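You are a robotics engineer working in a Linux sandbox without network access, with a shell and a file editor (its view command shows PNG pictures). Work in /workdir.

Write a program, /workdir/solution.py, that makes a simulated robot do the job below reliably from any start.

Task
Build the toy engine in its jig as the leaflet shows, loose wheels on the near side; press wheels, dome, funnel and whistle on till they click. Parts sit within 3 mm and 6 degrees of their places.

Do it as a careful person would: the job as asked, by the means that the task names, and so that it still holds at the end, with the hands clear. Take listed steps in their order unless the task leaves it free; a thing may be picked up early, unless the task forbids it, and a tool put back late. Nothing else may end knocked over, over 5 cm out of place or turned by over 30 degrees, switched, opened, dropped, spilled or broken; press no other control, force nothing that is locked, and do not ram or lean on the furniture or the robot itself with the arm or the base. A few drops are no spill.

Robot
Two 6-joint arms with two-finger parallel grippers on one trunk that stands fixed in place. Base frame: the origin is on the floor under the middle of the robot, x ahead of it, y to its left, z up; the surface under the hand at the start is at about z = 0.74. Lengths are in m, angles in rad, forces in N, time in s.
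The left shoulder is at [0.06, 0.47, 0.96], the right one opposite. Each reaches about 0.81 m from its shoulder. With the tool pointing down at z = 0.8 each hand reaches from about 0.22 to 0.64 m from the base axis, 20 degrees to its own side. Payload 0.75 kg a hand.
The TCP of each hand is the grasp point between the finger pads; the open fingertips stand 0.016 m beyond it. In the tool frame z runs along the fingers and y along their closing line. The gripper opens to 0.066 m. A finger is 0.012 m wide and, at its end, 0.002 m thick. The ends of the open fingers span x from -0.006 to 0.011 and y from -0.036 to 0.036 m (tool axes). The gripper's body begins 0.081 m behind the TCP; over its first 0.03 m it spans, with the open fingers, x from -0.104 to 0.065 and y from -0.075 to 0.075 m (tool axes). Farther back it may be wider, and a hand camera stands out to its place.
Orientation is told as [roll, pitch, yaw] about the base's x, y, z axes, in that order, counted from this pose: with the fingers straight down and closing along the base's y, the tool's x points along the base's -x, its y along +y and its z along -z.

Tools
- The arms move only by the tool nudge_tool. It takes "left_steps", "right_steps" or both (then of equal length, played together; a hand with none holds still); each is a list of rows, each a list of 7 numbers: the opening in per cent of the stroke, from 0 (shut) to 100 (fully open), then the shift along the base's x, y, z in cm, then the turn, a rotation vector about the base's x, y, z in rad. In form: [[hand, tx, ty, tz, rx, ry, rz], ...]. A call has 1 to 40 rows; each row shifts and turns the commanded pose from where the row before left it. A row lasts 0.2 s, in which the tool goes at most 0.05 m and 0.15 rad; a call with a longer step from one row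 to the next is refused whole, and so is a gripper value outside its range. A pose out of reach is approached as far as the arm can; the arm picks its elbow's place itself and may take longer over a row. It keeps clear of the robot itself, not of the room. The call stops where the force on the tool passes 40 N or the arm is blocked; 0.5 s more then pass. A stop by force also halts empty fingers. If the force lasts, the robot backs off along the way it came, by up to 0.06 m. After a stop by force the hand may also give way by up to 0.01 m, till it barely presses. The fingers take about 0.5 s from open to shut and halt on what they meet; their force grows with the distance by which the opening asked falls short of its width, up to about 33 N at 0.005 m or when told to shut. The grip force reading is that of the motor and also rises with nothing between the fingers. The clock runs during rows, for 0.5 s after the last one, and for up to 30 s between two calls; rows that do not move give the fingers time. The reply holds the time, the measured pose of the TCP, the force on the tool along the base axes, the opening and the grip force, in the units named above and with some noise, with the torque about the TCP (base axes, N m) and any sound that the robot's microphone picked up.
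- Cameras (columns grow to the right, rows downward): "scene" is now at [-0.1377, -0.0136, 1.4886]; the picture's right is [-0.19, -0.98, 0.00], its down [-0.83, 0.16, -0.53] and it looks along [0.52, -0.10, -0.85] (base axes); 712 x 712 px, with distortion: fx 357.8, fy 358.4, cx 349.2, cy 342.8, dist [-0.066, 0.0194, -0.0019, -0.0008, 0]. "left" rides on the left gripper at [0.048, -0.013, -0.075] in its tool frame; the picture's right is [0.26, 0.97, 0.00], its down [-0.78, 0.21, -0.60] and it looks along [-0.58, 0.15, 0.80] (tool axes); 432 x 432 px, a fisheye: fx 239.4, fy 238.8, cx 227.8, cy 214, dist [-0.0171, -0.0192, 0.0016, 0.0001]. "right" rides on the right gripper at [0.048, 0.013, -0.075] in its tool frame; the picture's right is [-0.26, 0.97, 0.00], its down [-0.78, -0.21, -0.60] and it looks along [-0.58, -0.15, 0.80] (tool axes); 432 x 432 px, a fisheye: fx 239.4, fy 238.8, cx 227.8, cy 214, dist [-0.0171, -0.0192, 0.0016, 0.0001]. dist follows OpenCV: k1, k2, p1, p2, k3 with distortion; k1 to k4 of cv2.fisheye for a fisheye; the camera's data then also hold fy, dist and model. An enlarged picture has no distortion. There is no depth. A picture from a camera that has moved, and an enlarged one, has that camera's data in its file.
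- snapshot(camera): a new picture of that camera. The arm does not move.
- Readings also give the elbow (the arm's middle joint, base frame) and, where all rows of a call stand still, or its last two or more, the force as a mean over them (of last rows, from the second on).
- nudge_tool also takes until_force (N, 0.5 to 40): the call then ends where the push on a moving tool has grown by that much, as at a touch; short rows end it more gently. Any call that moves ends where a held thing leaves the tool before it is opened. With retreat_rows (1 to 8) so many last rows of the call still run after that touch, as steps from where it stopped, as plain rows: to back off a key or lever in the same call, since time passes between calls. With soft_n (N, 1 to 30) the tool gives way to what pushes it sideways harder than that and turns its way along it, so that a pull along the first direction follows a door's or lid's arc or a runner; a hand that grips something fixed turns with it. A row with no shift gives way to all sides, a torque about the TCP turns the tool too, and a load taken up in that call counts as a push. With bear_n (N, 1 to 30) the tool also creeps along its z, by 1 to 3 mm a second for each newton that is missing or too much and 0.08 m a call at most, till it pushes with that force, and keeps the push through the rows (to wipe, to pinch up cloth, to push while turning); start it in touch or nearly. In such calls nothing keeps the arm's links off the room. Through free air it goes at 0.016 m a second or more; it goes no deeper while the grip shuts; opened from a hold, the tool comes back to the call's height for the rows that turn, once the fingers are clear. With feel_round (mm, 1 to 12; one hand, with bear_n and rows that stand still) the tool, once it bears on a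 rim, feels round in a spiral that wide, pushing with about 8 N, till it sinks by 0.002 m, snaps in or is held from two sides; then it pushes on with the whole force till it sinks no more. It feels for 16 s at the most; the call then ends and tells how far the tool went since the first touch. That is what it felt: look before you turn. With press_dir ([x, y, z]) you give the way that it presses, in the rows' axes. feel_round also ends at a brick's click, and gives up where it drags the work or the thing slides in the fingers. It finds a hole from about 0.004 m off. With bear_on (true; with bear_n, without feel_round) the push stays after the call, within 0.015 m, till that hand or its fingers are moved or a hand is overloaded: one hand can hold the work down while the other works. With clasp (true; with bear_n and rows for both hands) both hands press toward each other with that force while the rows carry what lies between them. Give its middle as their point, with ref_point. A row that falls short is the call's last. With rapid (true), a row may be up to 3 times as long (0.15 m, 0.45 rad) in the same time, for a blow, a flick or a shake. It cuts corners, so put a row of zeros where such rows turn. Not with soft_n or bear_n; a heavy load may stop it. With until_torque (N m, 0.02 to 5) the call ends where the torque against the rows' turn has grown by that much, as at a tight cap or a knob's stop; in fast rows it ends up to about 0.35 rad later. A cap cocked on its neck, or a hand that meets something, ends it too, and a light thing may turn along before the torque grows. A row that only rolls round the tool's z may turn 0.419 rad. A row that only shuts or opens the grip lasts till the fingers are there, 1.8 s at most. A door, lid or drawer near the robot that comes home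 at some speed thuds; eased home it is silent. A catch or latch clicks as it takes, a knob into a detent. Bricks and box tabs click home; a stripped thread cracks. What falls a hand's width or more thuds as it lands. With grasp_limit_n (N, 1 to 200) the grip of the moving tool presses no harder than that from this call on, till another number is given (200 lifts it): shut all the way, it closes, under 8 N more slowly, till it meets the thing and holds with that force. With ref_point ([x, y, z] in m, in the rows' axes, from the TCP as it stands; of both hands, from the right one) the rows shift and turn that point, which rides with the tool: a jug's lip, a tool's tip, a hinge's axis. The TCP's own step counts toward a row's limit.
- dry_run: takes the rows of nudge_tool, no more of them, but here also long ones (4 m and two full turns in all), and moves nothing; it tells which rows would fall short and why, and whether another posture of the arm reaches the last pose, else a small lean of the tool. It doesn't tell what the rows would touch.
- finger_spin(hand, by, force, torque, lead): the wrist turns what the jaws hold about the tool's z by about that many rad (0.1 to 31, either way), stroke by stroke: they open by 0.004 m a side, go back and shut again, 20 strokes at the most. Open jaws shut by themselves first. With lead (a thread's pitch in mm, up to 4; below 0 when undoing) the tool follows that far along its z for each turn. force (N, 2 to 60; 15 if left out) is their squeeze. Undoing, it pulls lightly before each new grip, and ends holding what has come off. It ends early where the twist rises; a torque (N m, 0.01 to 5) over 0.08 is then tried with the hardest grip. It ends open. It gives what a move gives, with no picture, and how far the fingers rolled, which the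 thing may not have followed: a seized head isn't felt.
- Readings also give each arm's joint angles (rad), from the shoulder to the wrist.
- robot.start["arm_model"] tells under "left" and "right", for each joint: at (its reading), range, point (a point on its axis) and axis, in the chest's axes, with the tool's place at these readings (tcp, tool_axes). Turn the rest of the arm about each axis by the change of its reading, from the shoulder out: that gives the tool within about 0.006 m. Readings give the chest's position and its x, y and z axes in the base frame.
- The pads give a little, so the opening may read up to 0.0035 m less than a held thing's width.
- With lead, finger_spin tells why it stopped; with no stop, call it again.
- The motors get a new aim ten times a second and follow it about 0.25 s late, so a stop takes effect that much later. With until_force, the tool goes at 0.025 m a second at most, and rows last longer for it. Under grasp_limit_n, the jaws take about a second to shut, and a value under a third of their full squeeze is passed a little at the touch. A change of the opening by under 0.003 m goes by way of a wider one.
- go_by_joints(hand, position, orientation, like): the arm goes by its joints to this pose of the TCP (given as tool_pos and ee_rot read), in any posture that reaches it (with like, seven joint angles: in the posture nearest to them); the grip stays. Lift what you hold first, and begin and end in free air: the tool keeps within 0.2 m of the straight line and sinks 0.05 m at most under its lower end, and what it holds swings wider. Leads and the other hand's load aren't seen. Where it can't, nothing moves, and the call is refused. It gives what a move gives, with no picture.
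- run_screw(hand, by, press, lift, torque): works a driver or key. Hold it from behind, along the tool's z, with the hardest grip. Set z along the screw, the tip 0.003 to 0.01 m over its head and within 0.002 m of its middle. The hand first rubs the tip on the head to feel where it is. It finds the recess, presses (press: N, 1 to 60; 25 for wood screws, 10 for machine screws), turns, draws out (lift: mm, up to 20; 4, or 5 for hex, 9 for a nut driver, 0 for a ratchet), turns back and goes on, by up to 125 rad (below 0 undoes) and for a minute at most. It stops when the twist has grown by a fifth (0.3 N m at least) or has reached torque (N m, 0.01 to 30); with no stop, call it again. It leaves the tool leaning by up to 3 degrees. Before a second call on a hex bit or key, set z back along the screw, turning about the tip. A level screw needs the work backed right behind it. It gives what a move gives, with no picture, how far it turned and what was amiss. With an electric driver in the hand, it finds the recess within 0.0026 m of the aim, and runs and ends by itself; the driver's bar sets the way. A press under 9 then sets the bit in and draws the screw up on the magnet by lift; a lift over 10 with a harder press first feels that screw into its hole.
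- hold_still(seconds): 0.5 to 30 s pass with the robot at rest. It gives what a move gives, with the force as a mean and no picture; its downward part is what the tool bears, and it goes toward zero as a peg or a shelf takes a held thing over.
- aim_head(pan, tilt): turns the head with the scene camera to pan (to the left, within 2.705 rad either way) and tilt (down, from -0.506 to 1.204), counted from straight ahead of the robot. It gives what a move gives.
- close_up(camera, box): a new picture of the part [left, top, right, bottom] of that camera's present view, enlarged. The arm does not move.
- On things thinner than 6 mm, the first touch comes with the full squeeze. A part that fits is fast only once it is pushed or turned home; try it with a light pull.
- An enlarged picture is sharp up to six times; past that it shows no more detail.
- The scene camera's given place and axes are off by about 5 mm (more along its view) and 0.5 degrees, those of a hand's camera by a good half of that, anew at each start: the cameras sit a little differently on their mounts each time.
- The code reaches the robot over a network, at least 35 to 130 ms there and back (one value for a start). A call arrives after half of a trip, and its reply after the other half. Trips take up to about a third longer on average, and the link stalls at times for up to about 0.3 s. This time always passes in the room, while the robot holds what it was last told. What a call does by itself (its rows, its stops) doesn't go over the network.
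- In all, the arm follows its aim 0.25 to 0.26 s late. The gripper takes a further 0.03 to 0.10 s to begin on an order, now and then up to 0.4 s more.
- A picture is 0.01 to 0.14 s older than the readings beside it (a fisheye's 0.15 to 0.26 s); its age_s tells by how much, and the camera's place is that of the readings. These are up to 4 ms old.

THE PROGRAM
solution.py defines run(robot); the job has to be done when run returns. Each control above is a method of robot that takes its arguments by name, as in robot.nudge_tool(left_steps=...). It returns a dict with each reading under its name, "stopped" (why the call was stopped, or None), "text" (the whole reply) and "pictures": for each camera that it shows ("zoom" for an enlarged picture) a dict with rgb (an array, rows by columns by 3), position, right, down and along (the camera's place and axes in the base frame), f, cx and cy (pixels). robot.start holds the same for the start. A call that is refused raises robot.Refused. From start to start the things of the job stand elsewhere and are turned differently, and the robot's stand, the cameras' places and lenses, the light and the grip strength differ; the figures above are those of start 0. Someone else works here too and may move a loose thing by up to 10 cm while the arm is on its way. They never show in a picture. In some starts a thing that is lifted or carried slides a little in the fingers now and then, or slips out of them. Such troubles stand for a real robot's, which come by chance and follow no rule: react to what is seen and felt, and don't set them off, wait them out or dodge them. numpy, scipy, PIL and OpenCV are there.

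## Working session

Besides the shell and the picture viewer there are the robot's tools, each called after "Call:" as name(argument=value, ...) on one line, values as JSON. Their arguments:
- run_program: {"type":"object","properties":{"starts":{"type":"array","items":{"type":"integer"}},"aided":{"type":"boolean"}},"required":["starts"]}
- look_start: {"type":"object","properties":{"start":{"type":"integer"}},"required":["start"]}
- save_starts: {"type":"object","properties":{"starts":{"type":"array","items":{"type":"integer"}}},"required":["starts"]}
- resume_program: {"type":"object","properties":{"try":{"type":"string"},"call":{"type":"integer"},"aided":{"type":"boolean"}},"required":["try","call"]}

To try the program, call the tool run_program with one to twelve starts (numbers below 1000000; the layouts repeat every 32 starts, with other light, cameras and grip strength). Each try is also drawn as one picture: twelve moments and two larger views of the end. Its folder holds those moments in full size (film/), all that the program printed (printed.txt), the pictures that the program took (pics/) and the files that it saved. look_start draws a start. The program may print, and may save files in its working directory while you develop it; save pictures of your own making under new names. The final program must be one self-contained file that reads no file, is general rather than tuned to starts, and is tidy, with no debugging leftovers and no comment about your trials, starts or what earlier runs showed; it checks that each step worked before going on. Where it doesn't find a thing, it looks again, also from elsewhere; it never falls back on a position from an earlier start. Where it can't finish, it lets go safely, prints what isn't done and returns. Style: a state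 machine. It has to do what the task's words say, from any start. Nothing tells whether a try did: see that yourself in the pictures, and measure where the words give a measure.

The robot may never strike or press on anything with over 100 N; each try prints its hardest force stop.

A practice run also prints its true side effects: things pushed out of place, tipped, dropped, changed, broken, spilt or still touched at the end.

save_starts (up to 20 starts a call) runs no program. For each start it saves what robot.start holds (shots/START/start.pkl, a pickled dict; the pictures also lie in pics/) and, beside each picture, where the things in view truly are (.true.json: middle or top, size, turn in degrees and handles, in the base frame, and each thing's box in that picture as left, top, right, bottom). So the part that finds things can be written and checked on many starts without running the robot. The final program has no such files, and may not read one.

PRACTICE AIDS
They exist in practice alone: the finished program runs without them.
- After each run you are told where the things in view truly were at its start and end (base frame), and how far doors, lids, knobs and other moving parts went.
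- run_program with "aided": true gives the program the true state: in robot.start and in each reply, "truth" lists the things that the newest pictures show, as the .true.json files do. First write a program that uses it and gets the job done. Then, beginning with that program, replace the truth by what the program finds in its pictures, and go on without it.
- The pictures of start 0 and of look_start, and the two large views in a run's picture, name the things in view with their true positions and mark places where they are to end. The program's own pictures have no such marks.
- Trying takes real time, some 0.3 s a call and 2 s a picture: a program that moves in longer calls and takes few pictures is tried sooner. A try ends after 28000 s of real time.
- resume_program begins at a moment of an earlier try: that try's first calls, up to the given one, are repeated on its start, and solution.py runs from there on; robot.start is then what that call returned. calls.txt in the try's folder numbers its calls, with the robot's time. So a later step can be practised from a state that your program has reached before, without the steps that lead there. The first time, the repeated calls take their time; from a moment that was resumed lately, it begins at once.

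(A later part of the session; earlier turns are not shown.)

```bash
cd /workdir; cat src/i_hands.py src/j_job.py
```

```text
# ----------------------------------------------------------------------------- handling

PADS = np.array([PAD_MIDDLE, 0, FINGERTIP])
RETRY_OFFSETS = np.array([(0, 0, 0), (0, 0, 0), (0, 1.3, 0.012), (0, -1.3, -0.012), (1.3, 0, -0.012), (-1.3, 0, 0.012)]) * (MM, MM, 1)


class Load:
    """A part in the fingers; hold is where the hand is in the part's frame."""

    def __init__(self, arm, thing, grasp, hold):
        self.arm, self.thing, self.grasp, self.hold = arm, thing, grasp, hold

    @property
    def place(self):
        return self.arm.tool @ inv(self.hold)

    @property
    def firm(self):
        return -5 * MM < self.arm.gap - self.grasp.width < 3 * MM


class Hands:
    """What the arms can do with the parts. One arm works at a time, while the other is parked."""

    def __init__(self, link, eyes, arms, world):
        self.link, self.eyes, self.arms, self.world = link, eyes, arms, world
        self.calibrated, self.out, self.load, self.way_out = set(), None, None, None

    def along(self, vector):
        """A vector of the jig's frame in the world."""
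        return self.world.jig[:3, :3] @ vector

    def park(self):
        if self.out:
            self.travel(self.out, PARKING[self.out.hand])
            self.out = None

    def travel(self, arm, tool, opening=None):
        """Takes the hand to a pose by a way that clears everything, once the other arm is out of the way."""
        if self.out is not arm:
            self.park()
            self.out = arm
        goal = arm.calibration.joints(arm.hand, tool)
        if not np.isfinite(goal).all():
            raise Trouble(f"a pose is out of the {arm.hand} arm's reach")
        load = self.load.thing.kind.bodies(inv(self.load.hold)) if self.load else []
        cluster = Cluster(hand_bodies(np.eye(4), max(arm.opening, arm.gap, opening or 0)) + load)
        planner = Planner(self.world, self.arms, self.world.bodies(self.load and self.load.thing))
        route = planner.route(arm, cluster, goal, 0.02 if arm in self.calibrated else 0.045)
        arm.opening, self.way_out = opening or arm.opening, None
        arm.swing(*route)

    def outlooks(self, arm, point, count):
        """Postures, well above everything, in which the hand's camera looks at a point."""
        random, planner, postures = np.random.default_rng(0), Planner(self.world, self.arms, self.world.bodies()), []
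        toward = unit((SHOULDERS[arm.hand] - point) * (1, 1, 0))
        for _ in range(20 * count):
            place = point + toward * random.uniform(0, 0.3) + random.uniform((-0.1, -0.1, 0.12), (0.1, 0.1, 0.26))
            tool = pose(place, rot(np.r_[random.normal(0, 0.45, 2), 0]) @ rot(Z * random.uniform(-np.pi, np.pi)) @ DOWN)
            camera, q = tool @ CAMERA_MOUNTS[arm.hand], arm.reach(tool)
            if strain(q) < 2 and camera[:3, 2] @ unit(point + Z * 0.04 - camera[:3, 3]) > 0.88 and len(postures) < count:
                room, height = planner.clearance(arm, hand_cluster(66), q, 0.05)
                postures += [(q, tool, point - camera[:3, 3])] if room >= 0.05 and height > 0.11 else []
        return postures

    def calibrate(self, arm):
        """Looks at the jig from the postures that tell the most about the arm, and at the fingers."""
        def worth(k):
            distance = norm(postures[k][2])
            noise = np.repeat([distance ** 2 * 0.01, distance * 0.008], 3) ** 2
            return np.linalg.slogdet(arm.calibration.camera_doubt(arm.hand, postures[k][0]) / noise + np.eye(6))[1]

        postures, seen = self.outlooks(arm, self.world.jig[:3, 3], 150), 0
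        for gap in [FULL_GAP, 0.02, 0.04] * 4:
            if seen < 7 and postures:
                self.travel(arm, postures.pop(max(range(len(postures)), key=worth))[1], opening=gap)
                view = self.eyes.hand_view(arm)
                seen += self.eyes.sight_engine(arm, view) is not None
                self.eyes.sight_fingers(arm, view)
        if seen < 4:
            raise Trouble(f"the {arm.hand} hand's camera does not find the jig")
        self.calibrated.add(arm)

    def sweep(self, fallen):
        """Looks over the table with the hands' cameras till all parts are found, first where the head cannot see."""
        jig = self.world.jig[:3, 3]
        for places in ([(-0.2, 0.12), (-0.2, 0.38)], [(0.1, 0.08), (0.12, 0.38), (-0.05, 0.3)]):
            for (arm, side), (x, y) in itertools.product(zip(self.arms, (1, -1)), places):
                point = jig + (x, side * y, 0)
                if self.world.missing() and (postures := self.outlooks(arm, point, 60)):
                    self.travel(arm, min(postures, key=lambda posture: unit(posture[2])[2])[1], opening=FULL_GAP)
                    self.world.things += self.eyes.search(self.eyes.hand_view(arm), point, 0.2, self.world.missing(), fallen)

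    def grasp(self, thing, choice):
        """Closes the fingers on a part. Tells whether it still lay where the choice was made for."""
        arm, grasp, turn = choice.arm, choice.grasp, inv(thing.pose) @ choice.place
        self.travel(arm, shifted(choice.tool @ BACK, Z * 0.025), opening=grasp.opening)
        for doubt, back in ((3 * MM, 0.022), (1 * MM, 0.004)):
            view = self.eyes.hand_view(arm)
            if not self.eyes.locate_loose(arm, view, thing, doubt, 12 * doubt):
                found = self.eyes.search(view, thing.middle, 0.14, [thing.kind], not thing.upright, without=thing)
                if not found:
                    raise Trouble(f"the {thing.kind.name} is not where it was")
                thing.pose = found[0].pose
                self.withdraw()
                return False
            target = thing.pose @ turn @ grasp.tool
            self.way_out = target @ BACK
            arm.glide(target @ pose(-Z * back))
        arm.settle(target @ pose(-Z * back), tolerance(1.5, 1.5, 1.5, 0.03), PADS)
        arm.settle(target, tolerance(1, 1, 0.8, 0.03), PADS)
        arm.set_gap(0)
        off, closing = difference(inv(thing.pose @ turn) @ arm.tool, grasp.tool), grasp.tool[:3, 1]
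        hold = stepped(grasp.tool, np.r_[off[:3] - closing * (off[:3] @ closing), closing * (off[3:] @ closing)])
        load = Load(arm, thing, grasp, hold)
        if not load.firm:
            arm.set_gap(grasp.opening)
            grasp.cost += 1
            raise Trouble(f"the fingers did not close squarely on the {thing.kind.name}")
        self.load, self.way_out = load, shifted(arm.tool, Z * LIFT)
        return True

    def withdraw(self):
        """Takes the hand out of the narrow place where it is, if it is in one."""
        if self.way_out is not None:
            target, self.way_out = self.way_out, None
            self.out.glide(target)

    def let_go(self, force=np.zeros(3)):
        """Opens the fingers, while they bear with a force, so far that they keep as clear of the part as of its neighbours."""
        load, arm = self.load, self.load.arm
        planner = Planner(self.world, self.arms, self.world.bodies(load.thing))

        def room(gap):
            cluster = hand_cluster(round(gap / MM))
            return min([(gap - load.grasp.width) / 2] + [planner.obstacles.clearance(cluster, arm.tool @ back, 0.01) + 1 * MM
                                                         for back in (np.eye(4), BACK)])

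        arm.bear(force, PADS)
        load.thing.pose = load.place
        self.load, self.way_out = None, arm.tool @ BACK
        arm.set_gap(max(np.linspace(load.grasp.release, min(load.grasp.width + 0.022, FULL_GAP), 8), key=room))
        self.withdraw()

    def look(self, seat=np.eye(4)):
        """Sees how the part is held. Gives its seat on the engine, as the same picture shows it."""
        load, view = self.load, self.eyes.hand_view(self.load.arm)
        load.thing.pose = load.place
        fix = self.eyes.sight_engine(load.arm, view)
        close = self.eyes.enlarged(load.arm.hand, view, load.thing.middle, 0.035) if load.thing.kind is AXLE else view
        if not (load.firm and self.eyes.sight_held(close, load)):
            raise Trouble(f"the {load.thing.kind.name} is not in the fingers as it was")
        return view, seat if fix is None else fix @ seat

    def set_down(self, choice):
        """Lowers the part till the table bears it; from higher up if it does not show how it is held."""
        load, arm = self.load, self.load.arm
        self.travel(arm, pose(Z * 0.035) @ choice.place @ load.hold)
        doubt = 1.5 * MM if self.eyes.sight_held(self.eyes.hand_view(arm), load) else 0.012
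        target = choice.place @ load.hold
        self.way_out = shifted(target, Z * LIFT)
        arm.glide(shifted(target, Z * (4 * MM + 2 * doubt)))
        arm.advance(target, PADS, -Z, -doubt, 2.5 * MM, 2.5 * MM)
        self.let_go()
        load.thing.pose, load.thing.relays = choice.place, load.thing.relays + 1
        if not self.eyes.locate_loose(arm, self.eyes.hand_view(arm), load.thing, 3 * MM, 0.2):
            raise Trouble(f"the {load.thing.kind.name} does not lie as it was set down")

    def rake(self, plan):
        """Slides the footplate out against a part and back."""
        arm = self.load.arm
        start = self.way_out = shifted(arm.tool, Z * 3 * MM)
        plan.raked.relays += 1
        arm.glide(start)
        arm.glide(shifted(start, plan.put.tool[:3, 3] - plan.pick.tool[:3, 3]), 0.007)
        arm.glide(start, 0.012)
        arm.advance(start, PADS, -Z, -4 * MM, 2 * MM, 1.5 * MM)
        self.let_go()

    def hover(self, step, choice, offset):
        """Brings the part to an offset from its place. Gives that place, in a turn that suits how it is now held."""
        load = self.load
        for _ in range(3):
            place = pose(-Z * step.short) @ choice.place
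            self.travel(load.arm, pose(self.along(offset)) @ place @ load.hold)
            view, _ = self.look()
            if (np.abs(difference(load.hold, choice.grasp.tool)) < tolerance(2, 2, 2, 0.04)).all():
                break
            planner = Planner(self.world, [load.arm], self.world.bodies(load.thing))
            choices = planner.fits(step, [(load.arm, load.grasp.slid(load.hold))]).ranked(1)
            if not choices:
                raise Trouble(f"the {step.kind.name} has slid too far in the fingers")
            choice = choices[0]
            if norm(difference(pose(-Z * step.short) @ choice.place, place)) < 0.01:
                break
        return view, place

    def fit(self, step, choice):
        """Lowers the part onto the engine, searching a little if it lands on a rim. A cap is then pressed home."""
        load, arm = self.load, self.load.arm
        _, place = self.hover(step, choice, step.aside + Z * (step.catches[0] + 0.012))
        self.way_out, middle = arm.tool, apply(self.world.jig, (0, step.y, step.place[2, 3]))
        self.link.clicked()
        for x, y, turn in RETRY_OFFSETS:
            arm.glide(pose(self.along(step.aside) + Z * (step.catches[0] + 0.005)) @ place @ load.hold)
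            seat = motion(np.r_[self.along(step.aside) + (x, y, 0), 0, 0, turn], middle) @ self.look(place)[1]
            if self.lower(step, seat @ load.hold, apply(inv(place @ load.hold), middle)):
                break
            arm.relax()
        else:
            raise Trouble(f"{step} does not go in")
        if step.kind in CAPS:
            load.thing.clicked = self.press(arm, apply(inv(load.hold), load.thing.kind.middle))
        self.let_go(self.along(-2 * X - Z) * (step.kind is AXLE))
        load.thing.pose, load.thing.step = place, step

    def lower(self, step, target, point):
        """Goes down past each catch in short strides. Tells whether the part got to its place."""
        arm = self.load.arm
        for catch in step.catches:
            if not arm.advance(target, point, -Z, catch + 2.5 * MM, 8 * MM, 8 * MM):
                return False
            arm.settle(shifted(target, Z * (catch + 2 * MM)), tolerance(0.5, 0.5, 2, 0.008), point, tries=3)
            if not arm.advance(target, point, -Z, max(catch - 5 * MM, step.short), 2 * MM, 4 * MM):
                return False
        if not arm.advance(target, point, -Z, max(3 * MM, step.short), 8 * MM, 8 * MM):
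            return step.kind in CAPS
        if step.kind is not AXLE:
            arm.advance(target, point, -Z, step.short or -1.5 * MM, 1.5 * MM, 2.5 * MM)
        return True

    def press(self, arm, point):
        for force in (5, 9, 14, 20):
            arm.bear(-Z * force, point)
            if self.link.clicked():
                return True
        return False

    def thread(self, step, choice):
        """Slides the wheel onto its axle, which is watched through the wheel's hole."""
        load, arm, axle = self.load, self.load.arm, self.world.axle_of(step)
        view, place = self.hover(step, choice, np.array([-0.025, 0, 0.042]))
        if not self.eyes.sight_axle(self.eyes.enlarged(arm.hand, view, apply(axle.pose, Z * 0.06), 0.016), axle, slice(1, 2), 0.04):
            raise Trouble(f"{axle.step} does not show")

        def before_end(distance):
            turn = rot(turn_between(place[:3, 2], axle.pose[:3, 2]))
            return pose(apply(axle.pose, Z * (AXLE.height + distance)), turn @ place[:3, :3]) @ load.hold

        self.way_out, fine = before_end(0.018), tolerance(0.6, 0.2, 0.2, 0.005)
        arm.glide(before_end(0.014))
        arm.settle(before_end(0.009), tolerance(2, 1, 1, 0.015), inv(load.hold)[:3, 3], tries=4)
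        for _ in range(14):
            seen, point = self.eyes.sight_through_wheel(load, axle), inv(load.hold)[:3, 3]
            miss = arm.miss(before_end(0), point)[:3]
            left = -miss @ axle.pose[:3, 2]
            if not seen and left > 1.5 * MM:
                raise Trouble(f"{axle.step} does not show through the wheel")
            if left < -3 * MM:
                break
            aligned = norm(miss + axle.pose[:3, 2] * left) < 0.8 * MM
            onward = min(4 * MM, left - 1.5 * MM) if left > 2.5 * MM else 2 * MM * aligned
            arm.steer(arm.miss(before_end(left - onward), point), point, fine)
        else:
            raise Trouble(f"{step} does not go onto its axle")
        start, end = arm.tool, pose(self.along(np.array([-2, 0, 0.5]) * MM)) @ place @ load.hold
        for share in (0.25, 0.5, 0.75, 1):
            arm.steer(arm.miss(stepped(start, difference(end, start) * share), point), point, fine)
        self.let_go()
        load.thing.step, axle.pose = step, self.world.jig @ axle.step.place

    def pinch(self, wheel, bearing, grip):
        """Presses a wheel onto its axle: one fingertip bears on the far wheel's tread while the other closes on the hub."""
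        world, axle = self.world, self.world.axle_of(wheel.step)
        others = [body for thing in world.things if thing not in (wheel, axle) for body in thing.bodies]
        choice = Planner(world, self.arms, world.fixtures() + [Body(JIG, world.jig)] + others).pinches(wheel.step)
        if not choice:
            raise Trouble(f"no hand can get at {wheel.step} to press it")
        arm, outward, tip = choice.arm, choice.place[:3, 2], inv(choice.grasp.tool)[:3, 3]
        self.travel(arm, shifted(choice.tool, outward * 0.025), opening=FULL_GAP)
        self.way_out = arm.tool
        arm.glide(shifted(choice.tool, outward * 0.007))
        view = self.eyes.hand_view(arm)
        self.eyes.sight_engine(arm, view)
        if not self.eyes.locate(view, wheel, spread_of((2 * MM, 0.4 * MM, 0.4 * MM), 0), 0.5):
            raise Trouble(f"{wheel.step} does not show")
        hub = apply(inv(world.jig) @ wheel.pose, Z * WHEEL.height)[0]
        target = shifted(choice.tool, self.along(X * (hub + 0.0357)))
        arm.settle(shifted(target, outward * 3 * MM), tolerance(0.5, 1, 1, 0.01), tip)
        arm.settle(shifted(target, outward * 0.5 * MM), tolerance(0.4, 0.8, 0.5, 0.01), tip)
        self.link.clicked()
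        for force in (3, 7, bearing):
            arm.bear(-outward * force - self.along(X) * 0.1 * force, tip)
        arm.set_gap(arm.gap - 5.5 * MM, grip)
        arm.relax()
        arm.set_gap(FULL_GAP)
        self.withdraw()
        wheel.clicked = self.link.clicked()

    def inspect(self, thing):
        """Checks, with the hand that has just let go, that a part sits in its place."""
        arm, step = self.out, thing.step
        view = self.eyes.hand_view(arm)
        self.eyes.sight_engine(arm, view, without=thing)
        if thing.kind is AXLE:
            seen = self.eyes.sight_axle(view, thing, slice(2), 0.05)
        else:
            seen = self.eyes.locate(view, thing, spread_of(1.5 * MM, (0, 0, 0 if thing.kind.round else 0.02)), 0.5)
        off = thing.middle - apply(self.world.jig @ step.place, thing.kind.middle)
        if not seen or norm(off) > (5 * MM if thing.kind in (AXLE, WHEEL) else 3 * MM):
            raise Trouble(f"{step} does not sit in its place")


# ----------------------------------------------------------------------------- the job

class Job:
    """The state machine: each state does one thing, checks it, and returns the next state."""

    SETBACKS_A_STEP = 8

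    def __init__(self, robot):
        self.link, self.world = Link(robot), World()
        calibration = Calibration(np.array([0.48, 0, TABLE + 0.04]))
        self.arms = [Arm(self.link, hand, calibration) for hand in HANDS]
        self.eyes = Eyes(self.link, self.world)
        self.hands = Hands(self.link, self.eyes, self.arms, self.world)
        self.plan, self.unsure, self.setbacks = None, False, Counter()

    @property
    def step(self):
        return next(filter(self.world.lacks, STEPS), None)

    def unpressed(self):
        return [thing for thing in self.world.things if thing.step and thing.kind in (WHEEL, *CAPS) and not thing.clicked]

    def run(self, state):
        while state:
            try:
                state = state()
            except Trouble as trouble:
                print(f"Setback: {trouble}.")
                self.setbacks[self.step] += 1
                state = self.recover if self.setbacks[self.step] <= self.SETBACKS_A_STEP else self.give_up

    def start(self):
        for arm in self.arms:
            arm.swing(arm.reach(PARKING[arm.hand]))
        if not self.eyes.find_jig():
            return self.give_up
        self.eyes.survey(fallen=False)
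        return self.calibrate

    def calibrate(self):
        for arm in self.arms[::-1]:
            if arm not in self.hands.calibrated:
                self.hands.calibrate(arm)
        self.hands.sweep(fallen=False)
        return self.choose

    def choose(self):
        step = self.step
        if self.unsure:
            return self.survey
        if self.unpressed() and not any(map(self.world.lacks, STEPS[:6])):
            return self.press
        if step is None:
            return self.finish
        self.plan = (plan_ahead(self.world, self.arms, step) if step is STEPS[0] or step.kind is PLATE else None) or plan_step(self.world, self.arms, step)
        if not self.plan:
            raise Trouble(f"there is no way to fit {step}")
        return self.pick

    def pick(self):
        if not self.hands.grasp(self.plan.thing, self.plan.pick):
            return self.choose
        if self.plan.raked:
            return self.rake
        self.hands.withdraw()
        return self.fit if self.plan.step else self.set_down

    def set_down(self):
        self.hands.set_down(self.plan.put)
        return self.choose

    def rake(self):
        self.hands.rake(self.plan)
        return self.survey

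    def fit(self):
        (self.hands.thread if self.plan.step.kind is WHEEL else self.hands.fit)(self.plan.step, self.plan.put)
        return self.inspect

    def inspect(self):
        self.world.latest = self.plan.thing
        self.hands.inspect(self.plan.thing)
        return self.choose

    def press(self):
        thing = self.unpressed()[0]
        self.hands.pinch(thing, 12, 9)
        if not thing.clicked:
            raise Trouble(f"{thing.step} did not click")
        return self.choose

    def survey(self):
        self.hands.park()
        self.eyes.survey(fallen=True)
        self.hands.sweep(fallen=True)
        self.unsure = False
        return self.choose

    def recover(self):
        """Backs the hand out, and puts down what it still holds."""
        self.hands.withdraw()
        load, self.unsure = self.hands.load, True
        if load and not load.firm:
            self.hands.load = None
            self.world.things.remove(load.thing)
        elif load:
            load.thing.pose, take = load.place, Choice(0, load.arm, load.grasp.slid(load.hold), load.place)
            self.plan = plan_removal(self.world, self.arms, load.thing, takes=[take])
            if not self.plan:
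                raise Trouble(f"there is no place to put the {load.thing.kind.name} down")
            return self.set_down
        return self.choose

    def finish(self):
        self.hands.park()
        print("The engine is built.")

    def give_up(self):
        print("Not done.")


def run(robot):
    job = Job(robot)
    job.run(job.start)
```

```bash
cd /workdir; cat src/f_world.py src/h_eyes.py
```

```text
# ----------------------------------------------------------------------------- the table

class Thing:
    """One part, where it is believed to be; once it is on the engine, with the step that put it there."""

    def __init__(self, kind, place):
        self.kind, self.pose, self.step, self.clicked, self.relays = kind, place, None, False, 0

    @property
    def bodies(self):
        return self.kind.bodies(self.pose)

    @property
    def middle(self):
        return apply(self.pose, self.kind.middle)

    @property
    def upright(self):
        return (abs(self.pose[2, 2]) if self.kind.flips else self.pose[2, 2]) > 0.95


class World:
    """The jig, the leaflet and the parts that have been found."""

    def __init__(self):
        self.jig, self.leaflet, self.things, self.latest = None, None, [], None

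    def fixtures(self):
        leaflet = [] if self.leaflet is None else [Body(LEAFLET, self.leaflet, "white")]
        return [Body(STAND, np.eye(4), "black")] + leaflet

    def engine(self, without=None):
        return [Body(JIG, self.jig, "wood")] + [body for thing in self.things if thing.step and thing is not without
                                                for body in thing.bodies]

    def engine_before(self, step):
        """The engine as it will stand when a step's turn has come."""
        return [Body(JIG, self.jig, "wood")] + [body for done in STEPS[:STEPS.index(step)] for body in done.kind.bodies(self.jig @ done.place)]

    def part_of(self, step):
        return next((thing for thing in self.things if thing.step is step), None)

    def axle_of(self, wheel_step):
        return self.part_of(next(step for step in STEPS if step.kind is AXLE and step.y == wheel_step.y))

    def lacks(self, step):
        return self.part_of(step) is None

    def loose_things(self):
        return [thing for thing in self.things if not thing.step]

    def unsecured(self):
        """The parts on the engine that nothing holds there yet."""
        held = [part for wheel in self.things if wheel.kind is WHEEL and wheel.clicked for part in (wheel, self.axle_of(wheel.step))]
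        return [thing for thing in self.things if thing.step and not thing.clicked and thing not in held
                and (thing.kind in (AXLE, WHEEL, *CAPS) or thing is self.latest)]

    def loose(self, without=None):
        return [body for thing in self.loose_things() if thing is not without for body in thing.bodies]

    def bodies(self, without=None):
        return self.fixtures() + self.engine(without) + self.loose(without)

    def missing(self):
        """The kinds of the parts that have not been found, one entry a part."""
        return list((Counter(step.kind for step in STEPS) - Counter(thing.kind for thing in self.things)).elements())

    def mat_points(self):
        return self.jig[:3, 3] + np.mgrid[-0.2:0.2:0.008, -0.55:0.55:0.008, 0:1].reshape(3, -1).T


class Ground:
    """Views from one eye, laid flat on a stretch of the table, in which parts are found by their colours."""

    STEP = 1.5 * MM

    def __init__(self, views, low, high, known):
        self.views, self.eye, self.low = views, views[0].eye, np.asarray(low, float)
        rows, columns = np.mgrid[low[0]:high[0]:self.STEP, low[1]:high[1]:self.STEP]
        grid = np.stack([rows, columns, np.full(rows.shape, TABLE)], -1)
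        self.open = np.zeros(rows.shape, np.uint8)
        self.chances = {colour: np.zeros(rows.shape, np.float32) for colour in COLOURS[1:]}
        for view in views:
            pixels = view.project(grid)
            fresh = view.shows(pixels, 2) & (self.open == 0)
            self.open[fresh] = 1
            for colour, chance in self.chances.items():
                chance[fresh] = sample(view.chance(colour), pixels[fresh])
        self.guesses = {}
        self.cover(known)

    def cells(self, points):
        """The column and row on which the eye sees each point."""
        drop = np.maximum(self.eye[2] - points[:, 2:], 0.01)
        return ((self.eye + (points - self.eye) * (self.eye[2] - TABLE) / drop)[:, :2] - self.low)[:, ::-1] / self.STEP

    def paint(self, canvas, body, value, origin=(0, 0)):
        for corners in body.shape.corners:
            outline = cv2.convexHull(((self.cells(apply(body.pose, corners)) - origin) * 8).round().astype(np.int32))
            cv2.fillConvexPoly(canvas, outline, value, shift=3)

    def cover(self, bodies):
        """Leaves out what these bodies hide."""
        hidden = np.zeros_like(self.open)
        for body in bodies:
            self.paint(hidden, body, 1)
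        self.open &= 1 - cv2.dilate(hidden, np.ones((3, 3), np.uint8))

    def hidden(self, thing):
        """Whether most of a part would not show."""
        mask = np.zeros_like(self.open)
        for body in thing.bodies:
            self.paint(mask, body, 1)
        return (mask & self.open).sum() <= 0.5 * mask.sum()

    def patches(self, colour):
        mask = cv2.morphologyEx((self.chances[colour] > 0.5) * self.open, cv2.MORPH_OPEN, np.ones((3, 3), np.uint8))
        return [tuple(stats) for stats in cv2.connectedComponentsWithStats(mask)[2][1:] if 35 < stats[4] < 30000]

    def fit(self, kind, place, patch):
        """Slides the part's silhouette over a patch. Gives the area explained, its share of the whole, and the pose."""
        cells = self.cells(apply(place, kind.corners))
        origin = np.floor(cells.min(0)) - 4
        labels = np.zeros((np.ceil(cells.max(0)) + 5 - origin).astype(int)[::-1], np.uint8)
        for label, body in enumerate(kind.bodies(place), 1):
            self.paint(labels, body, label, origin)
        around = cv2.dilate(labels, np.ones((7, 7), np.uint8)).astype(bool) & (labels == 0)
        margin = np.maximum(np.array(labels.shape[::-1]) - patch[2:4], 0) + 5
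        corner, size = np.array(patch[:2]) - margin, np.array(patch[2:4]) + 2 * margin

        def window(image):
            return cv2.warpAffine(image, np.c_[np.eye(2), -corner], tuple(map(int, size)), flags=cv2.INTER_NEAREST)

        def slide(image, template):
            return cv2.matchTemplate(image, template.astype(np.float32), cv2.TM_CCORR)

        seen = window(self.open).astype(np.float32)
        gain = -slide(seen * window(self.chances[kind.colour]), around)
        for label, (_, colour) in enumerate(kind.pieces, 1):
            gain += slide(seen * (1.7 * window(self.chances[colour]) - 0.7), labels == label)
        _, best, _, at = cv2.minMaxLoc(gain)
        share = best / max(slide(seen, labels > 0)[at[::-1]], 0.5 * np.count_nonzero(labels))
        nearer = 1 - kind.height / 2 / (self.eye[2] - TABLE)
        return best, share, shifted(place, np.r_[(corner + at - origin)[::-1] * self.STEP * nearer, 0])

    def guess(self, kind, patch, fallen):
        if (kind, patch, fallen) not in self.guesses:
            centre = np.r_[self.low + (np.array(patch[:2]) + np.array(patch[2:4]) / 2)[::-1] * self.STEP, TABLE]
            centre[:2] += (self.eye - centre)[:2] * kind.height / 2 / (self.eye[2] - TABLE)
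            count = 6 if kind is CAB else 30 if kind is PLATE else 12
            turns = [(0, [0] if kind.round else np.arange(count) * 2 * np.pi / kind.turns / count)]
            turns += [(rest, np.arange(24) * np.pi / 12) for rest in range(1, len(kind.rests) if fallen else 0)]
            fits = [self.fit(kind, pose(centre, rot(Z * yaw)) @ kind.rests[rest], patch) for rest, yaws in turns for yaw in yaws]
            self.guesses[kind, patch, fallen] = self.fit(kind, max(fits, key=lambda fit: fit[0])[2], patch)
        return self.guesses[kind, patch, fallen]

    def match(self, thing, hiders):
        views = [view for view in self.views if view.shows(view.project(thing.middle), -20)]
        return Match(views or self.views, thing.bodies, hiders, thing.middle, spread_of((3 * MM, 3 * MM, 0), (0, 0, 0.1)))

    def confirms(self, thing, hiders):
        """Whether a part still lies where it was."""
        match = self.match(thing, hiders)
        return match.score > 0.62 and np.abs(match.amounts).max() < 2.5

    def find(self, kinds, hiders, fallen=False):
        """The parts of these kinds that show, best explained first, each confirmed by its edges."""
        kinds, found, refused = list(kinds), [], set()
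        while True:
            guesses = [(*self.guess(kind, patch, fallen), kind, patch) for kind in dict.fromkeys(kinds)
                       for patch in self.patches(kind.colour) if (kind, patch) not in refused]
            guesses = [guess for guess in guesses if guess[1] > 0.3]
            if not guesses:
                return found
            _, _, place, kind, patch = max(guesses, key=lambda guess: guess[0] * guess[1])
            thing = Thing(kind, place)
            match = self.match(thing, hiders + [body for other in found for body in other.bodies])
            if match.score < 0.62:
                refused.add((kind, patch))
                continue
            thing.pose = match.motion @ place
            found.append(thing)
            kinds.remove(kind)
            self.cover(thing.bodies)


# ----------------------------------------------------------------------------- seeing

class Bore:
    """A wheel seen so closely that it hides everything but what shows through its hole."""

    colour = "wood"

    def __init__(self, place):
        self.pose = place

    def hides(self, eye, points, skin=0):
        eye, points = apply(inv(self.pose), eye), apply(inv(self.pose), points)
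        crossings = [eye + (points - eye) * ((depth - eye[2]) / (points - eye)[:, 2:]).clip(0, 1) for depth in (0.7 * MM, 11.3 * MM)]
        return np.linalg.norm(np.array(crossings)[..., :2], axis=-1).max(0) > 4.15 * MM


class Eyes:
    """Keeps the world up to date with the head camera and the hands' cameras."""

    def __init__(self, link, world):
        self.link, self.world, self.mats = link, world, {}

    def head_view(self):
        view = View(self.link.call("snapshot", camera="scene")["pictures"]["scene"])
        view.balance(self.world.mat_points())
        return view

    def enlarged(self, camera, whole, point, radius):
        """A camera's enlarged view of a ball about a point."""
        half = np.clip(whole.focal[0] * radius / norm(point - whole.eye), 36, whole.size.min() / 2)
        u, v = whole.project(point).clip(half, whole.size - half)
        box = [int(u - half), int(v - half), int(u + half), int(v + half)]
        view = View(self.link.call("close_up", camera=camera, box=box)["pictures"]["zoom"])
        view.pose, view.mat, view.fingers = whole.pose @ inv(whole.given) @ view.pose, whole.mat, whole.fingers
        if camera == "scene":
            view.balance(self.world.mat_points(), whole.mat)
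        return view

    def find_jig(self):
        """Finds the jig and the leaflet behind it. Tells whether the jig was there."""
        world, ahead = self.world, 0.7 * self.link.readings["head pan, tilt"][0]
        world.jig = pose((0.48, ahead, TABLE))
        whole = self.head_view()
        for offset in (0, 0.08, -0.08, 0.18, -0.18):
            world.jig = pose((0.48, ahead + offset, TABLE))
            world.jig = Match([whole], world.engine(), [], world.jig[:3, 3], spread_of((0.05, 0.05, 0), (0, 0, 0.03))).motion @ world.jig
            close = self.enlarged("scene", whole, world.jig[:3, 3] + Z * 0.05, 0.19)
            match = Match([close], world.engine(), [], world.jig[:3, 3], spread_of((0.005, 0.005, 0), (0, 0, 0.02)))
            if match.score > 0.6:
                world.jig = match.motion @ world.jig
                break
        else:
            return False
        guesses = [shifted(world.jig, np.array([x, y, 0])) for x in (0.2, 0.3) for y in (-0.07, 0.07)]
        matches = [(Match([whole], [Body(LEAFLET, guess, "white")], world.engine(), guess[:3, 3],
                          spread_of((0.04, 0.04, 0), (0, 0, 0.15))), guess) for guess in guesses]
        match, guess = max(matches, key=lambda pair: pair[0].score)
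        world.leaflet = match.motion @ guess
        return True

    def survey(self, fallen):
        """Checks each loose part with the head camera, and looks for those that are not where they were."""
        world, whole, jig = self.world, self.head_view(), self.world.jig[:3, 3]
        views = [self.enlarged("scene", whole, np.array([x, jig[1] + y, TABLE]), radius)
                 for x, radius in ((0.63, 0.25), (0.36, 0.26)) for y in (0, 0.38, -0.38)]
        ground = Ground(views, jig[:2] - (0.245, 0.62), jig[:2] + (0.37, 0.62), world.fixtures() + world.engine())
        unseen = [thing for thing in world.loose_things() if ground.hidden(thing)]
        gone = [thing for thing in world.loose_things() if thing not in unseen and not ground.confirms(thing, world.bodies(thing))]
        world.things = [thing for thing in world.things if thing not in gone + unseen]
        ground.cover(world.loose())
        for thing in ground.find(world.missing() + [other.kind for other in world.unsecured()], world.bodies(), fallen):
            thing.relays = max([other.relays for other in gone if other.kind is thing.kind], default=0)
            if thing.kind not in world.missing():
                self.forget_fallen(thing.kind, self.enlarged("scene", whole, jig + Z * 0.04, 0.13))
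            world.things.append(thing)
        for thing in unseen:
            if thing.kind in world.missing() and all(norm(thing.middle - other.middle) > 0.02 for other in world.things):
                world.things.append(thing)

    def forget_fallen(self, kind, view):
        """A part too many lies on the table: takes the one that shows the least off the engine."""
        def showing(thing):
            return Match([view], thing.bodies, self.world.bodies(thing), thing.middle, spread_of(1 * MM, 0)).score

        self.world.things.remove(min((thing for thing in self.world.unsecured() if thing.kind is kind), key=showing))

    def hand_view(self, arm):
        self.link.call("hold_still", seconds=0.5)
        arm.read()
        view = View(self.link.call("snapshot", camera=arm.hand)["pictures"][arm.hand])
        view.ride(arm)
        view.balance(self.world.mat_points(), self.mats.get(arm.hand))
        self.mats[arm.hand] = view.mat
        return view

    def sight_engine(self, arm, view, without=None):
        """Matches the engine and learns from it. Gives the motion from where it is believed to be to where it is seen."""
        doubt = 2 * arm.calibration.camera_doubt(arm.hand, arm.q) + np.diag(np.repeat([0.8 * MM, 0.003], 3) ** 2)
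        match = Match([view], self.world.engine(without), view.fingers + self.world.loose() + (without.bodies if without else []),
                      view.eye, np.linalg.cholesky(doubt))
        if match.score < 0.55 or match.count < 40:
            return None
        seen = inv(match.motion) @ view.pose
        arm.calibration.add_sighting(arm.hand, arm.q, seen, match.covariance)
        view.ride(arm)
        return view.pose @ inv(seen)

    @staticmethod
    def sight_fingers(arm, view):
        """Learns the camera's mount from how it sees the fingers."""
        view.pose = arm.calibration.mount(arm.hand)
        match = Match([view], finger_bodies(np.eye(4), arm.gap), [], view.eye, spread_of(3 * MM, 0.005))
        if match.score > 0.6:
            arm.calibration.add_mount(arm.hand, inv(match.motion) @ view.pose, match.covariance)

    def locate(self, view, thing, spread, least=0.62):
        """Matches a part where it is believed to be. Tells whether it was there."""
        match = Match([view], thing.bodies, view.fingers + self.world.bodies(thing), thing.middle, spread)
        if match.score < least or match.count < 15:
            return False
        thing.pose = match.motion @ thing.pose
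        return True

    def locate_loose(self, arm, view, thing, shift, turn):
        height = np.sqrt(arm.calibration.camera_doubt(arm.hand, arm.q)[2, 2] + (0.5 * MM) ** 2)
        return self.locate(view, thing, spread_of((shift, shift, height), (0, 0, 0 if thing.kind.round and thing.upright else turn)))

    def search(self, view, point, radius, kinds, fallen, without=None):
        """The parts of some kinds that a hand's view shows about a point, beside those that are known."""
        known = view.fingers + self.world.bodies(without)
        return Ground([view], point[:2] - radius, point[:2] + radius, known).find(kinds, known, fallen)

    def sight_held(self, view, load):
        """Matches the part in the fingers and learns how it is held. Tells whether it was there."""
        tool, place = load.arm.tool, load.place
        for slide, swing in ((1.5 * MM, 0.03), (5 * MM, 0.2)):
            spread = np.kron(np.eye(2), tool[:3, :3]) @ spread_of((slide, 0.7 * MM, slide), (0.02, swing, 0.02))
            match = Match([view], load.thing.kind.bodies(place), view.fingers + self.world.bodies(load.thing),
                          apply(tool, (PAD_MIDDLE, 0, FINGERTIP - 3 * MM)), spread, plain=load.thing.kind is AXLE)
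            if match.score > (0.45 if match.plain else 0.65):
                load.hold = inv(match.motion @ place) @ tool
                return True
        return False

    def sight_axle(self, view, axle, pieces, tilt):
        """Matches an axle in its slot, where it tips over the chassis' far edge. Tells whether it was there."""
        motions = np.array([[0.6 * MM, 0, 0, 0, 0, 0], [tilt * 0.015, 0, 0, 0, tilt, 0], [0, 0.4 * MM, 0, 0, 0, 0],
                            [0, 0, 0, 0, 0, 0.01], [0, 0, 0.2 * MM, 0, 0, 0]]).T
        match = Match([view], axle.bodies[pieces], view.fingers + self.world.bodies(axle),
                      apply(self.world.jig, (0.02, axle.step.y, 0.028)), np.kron(np.eye(2), self.world.jig[:3, :3]) @ motions, plain=True)
        if match.score > 0.45:
            axle.pose = match.motion @ axle.pose
        return match.score > 0.45

    def sight_through_wheel(self, load, axle):
        """Matches the held wheel's hole and the axle's end that shows in it. Tells whether that end was there."""
        view = self.enlarged(load.arm.hand, self.hand_view(load.arm), apply(load.place, WHEEL.middle), 0.013)
        hole = Match([view], [Body(WHEEL_FACE, load.place, "red")], [], load.place[:3, 3], spread_of(0.6 * MM, 0), plain=True)
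        if hole.score > 0.5:
            load.hold = inv(hole.motion @ load.place) @ load.arm.tool
        end = Match([view], axle.bodies[1:], [Bore(load.place)], apply(axle.pose, Z * AXLE.height),
                    spread_of((0.2 * MM, 0.8 * MM, 1.2 * MM), 0), plain=True)
        if end.score > 0.45:
            axle.pose = end.motion @ axle.pose
        return end.score > 0.45
```

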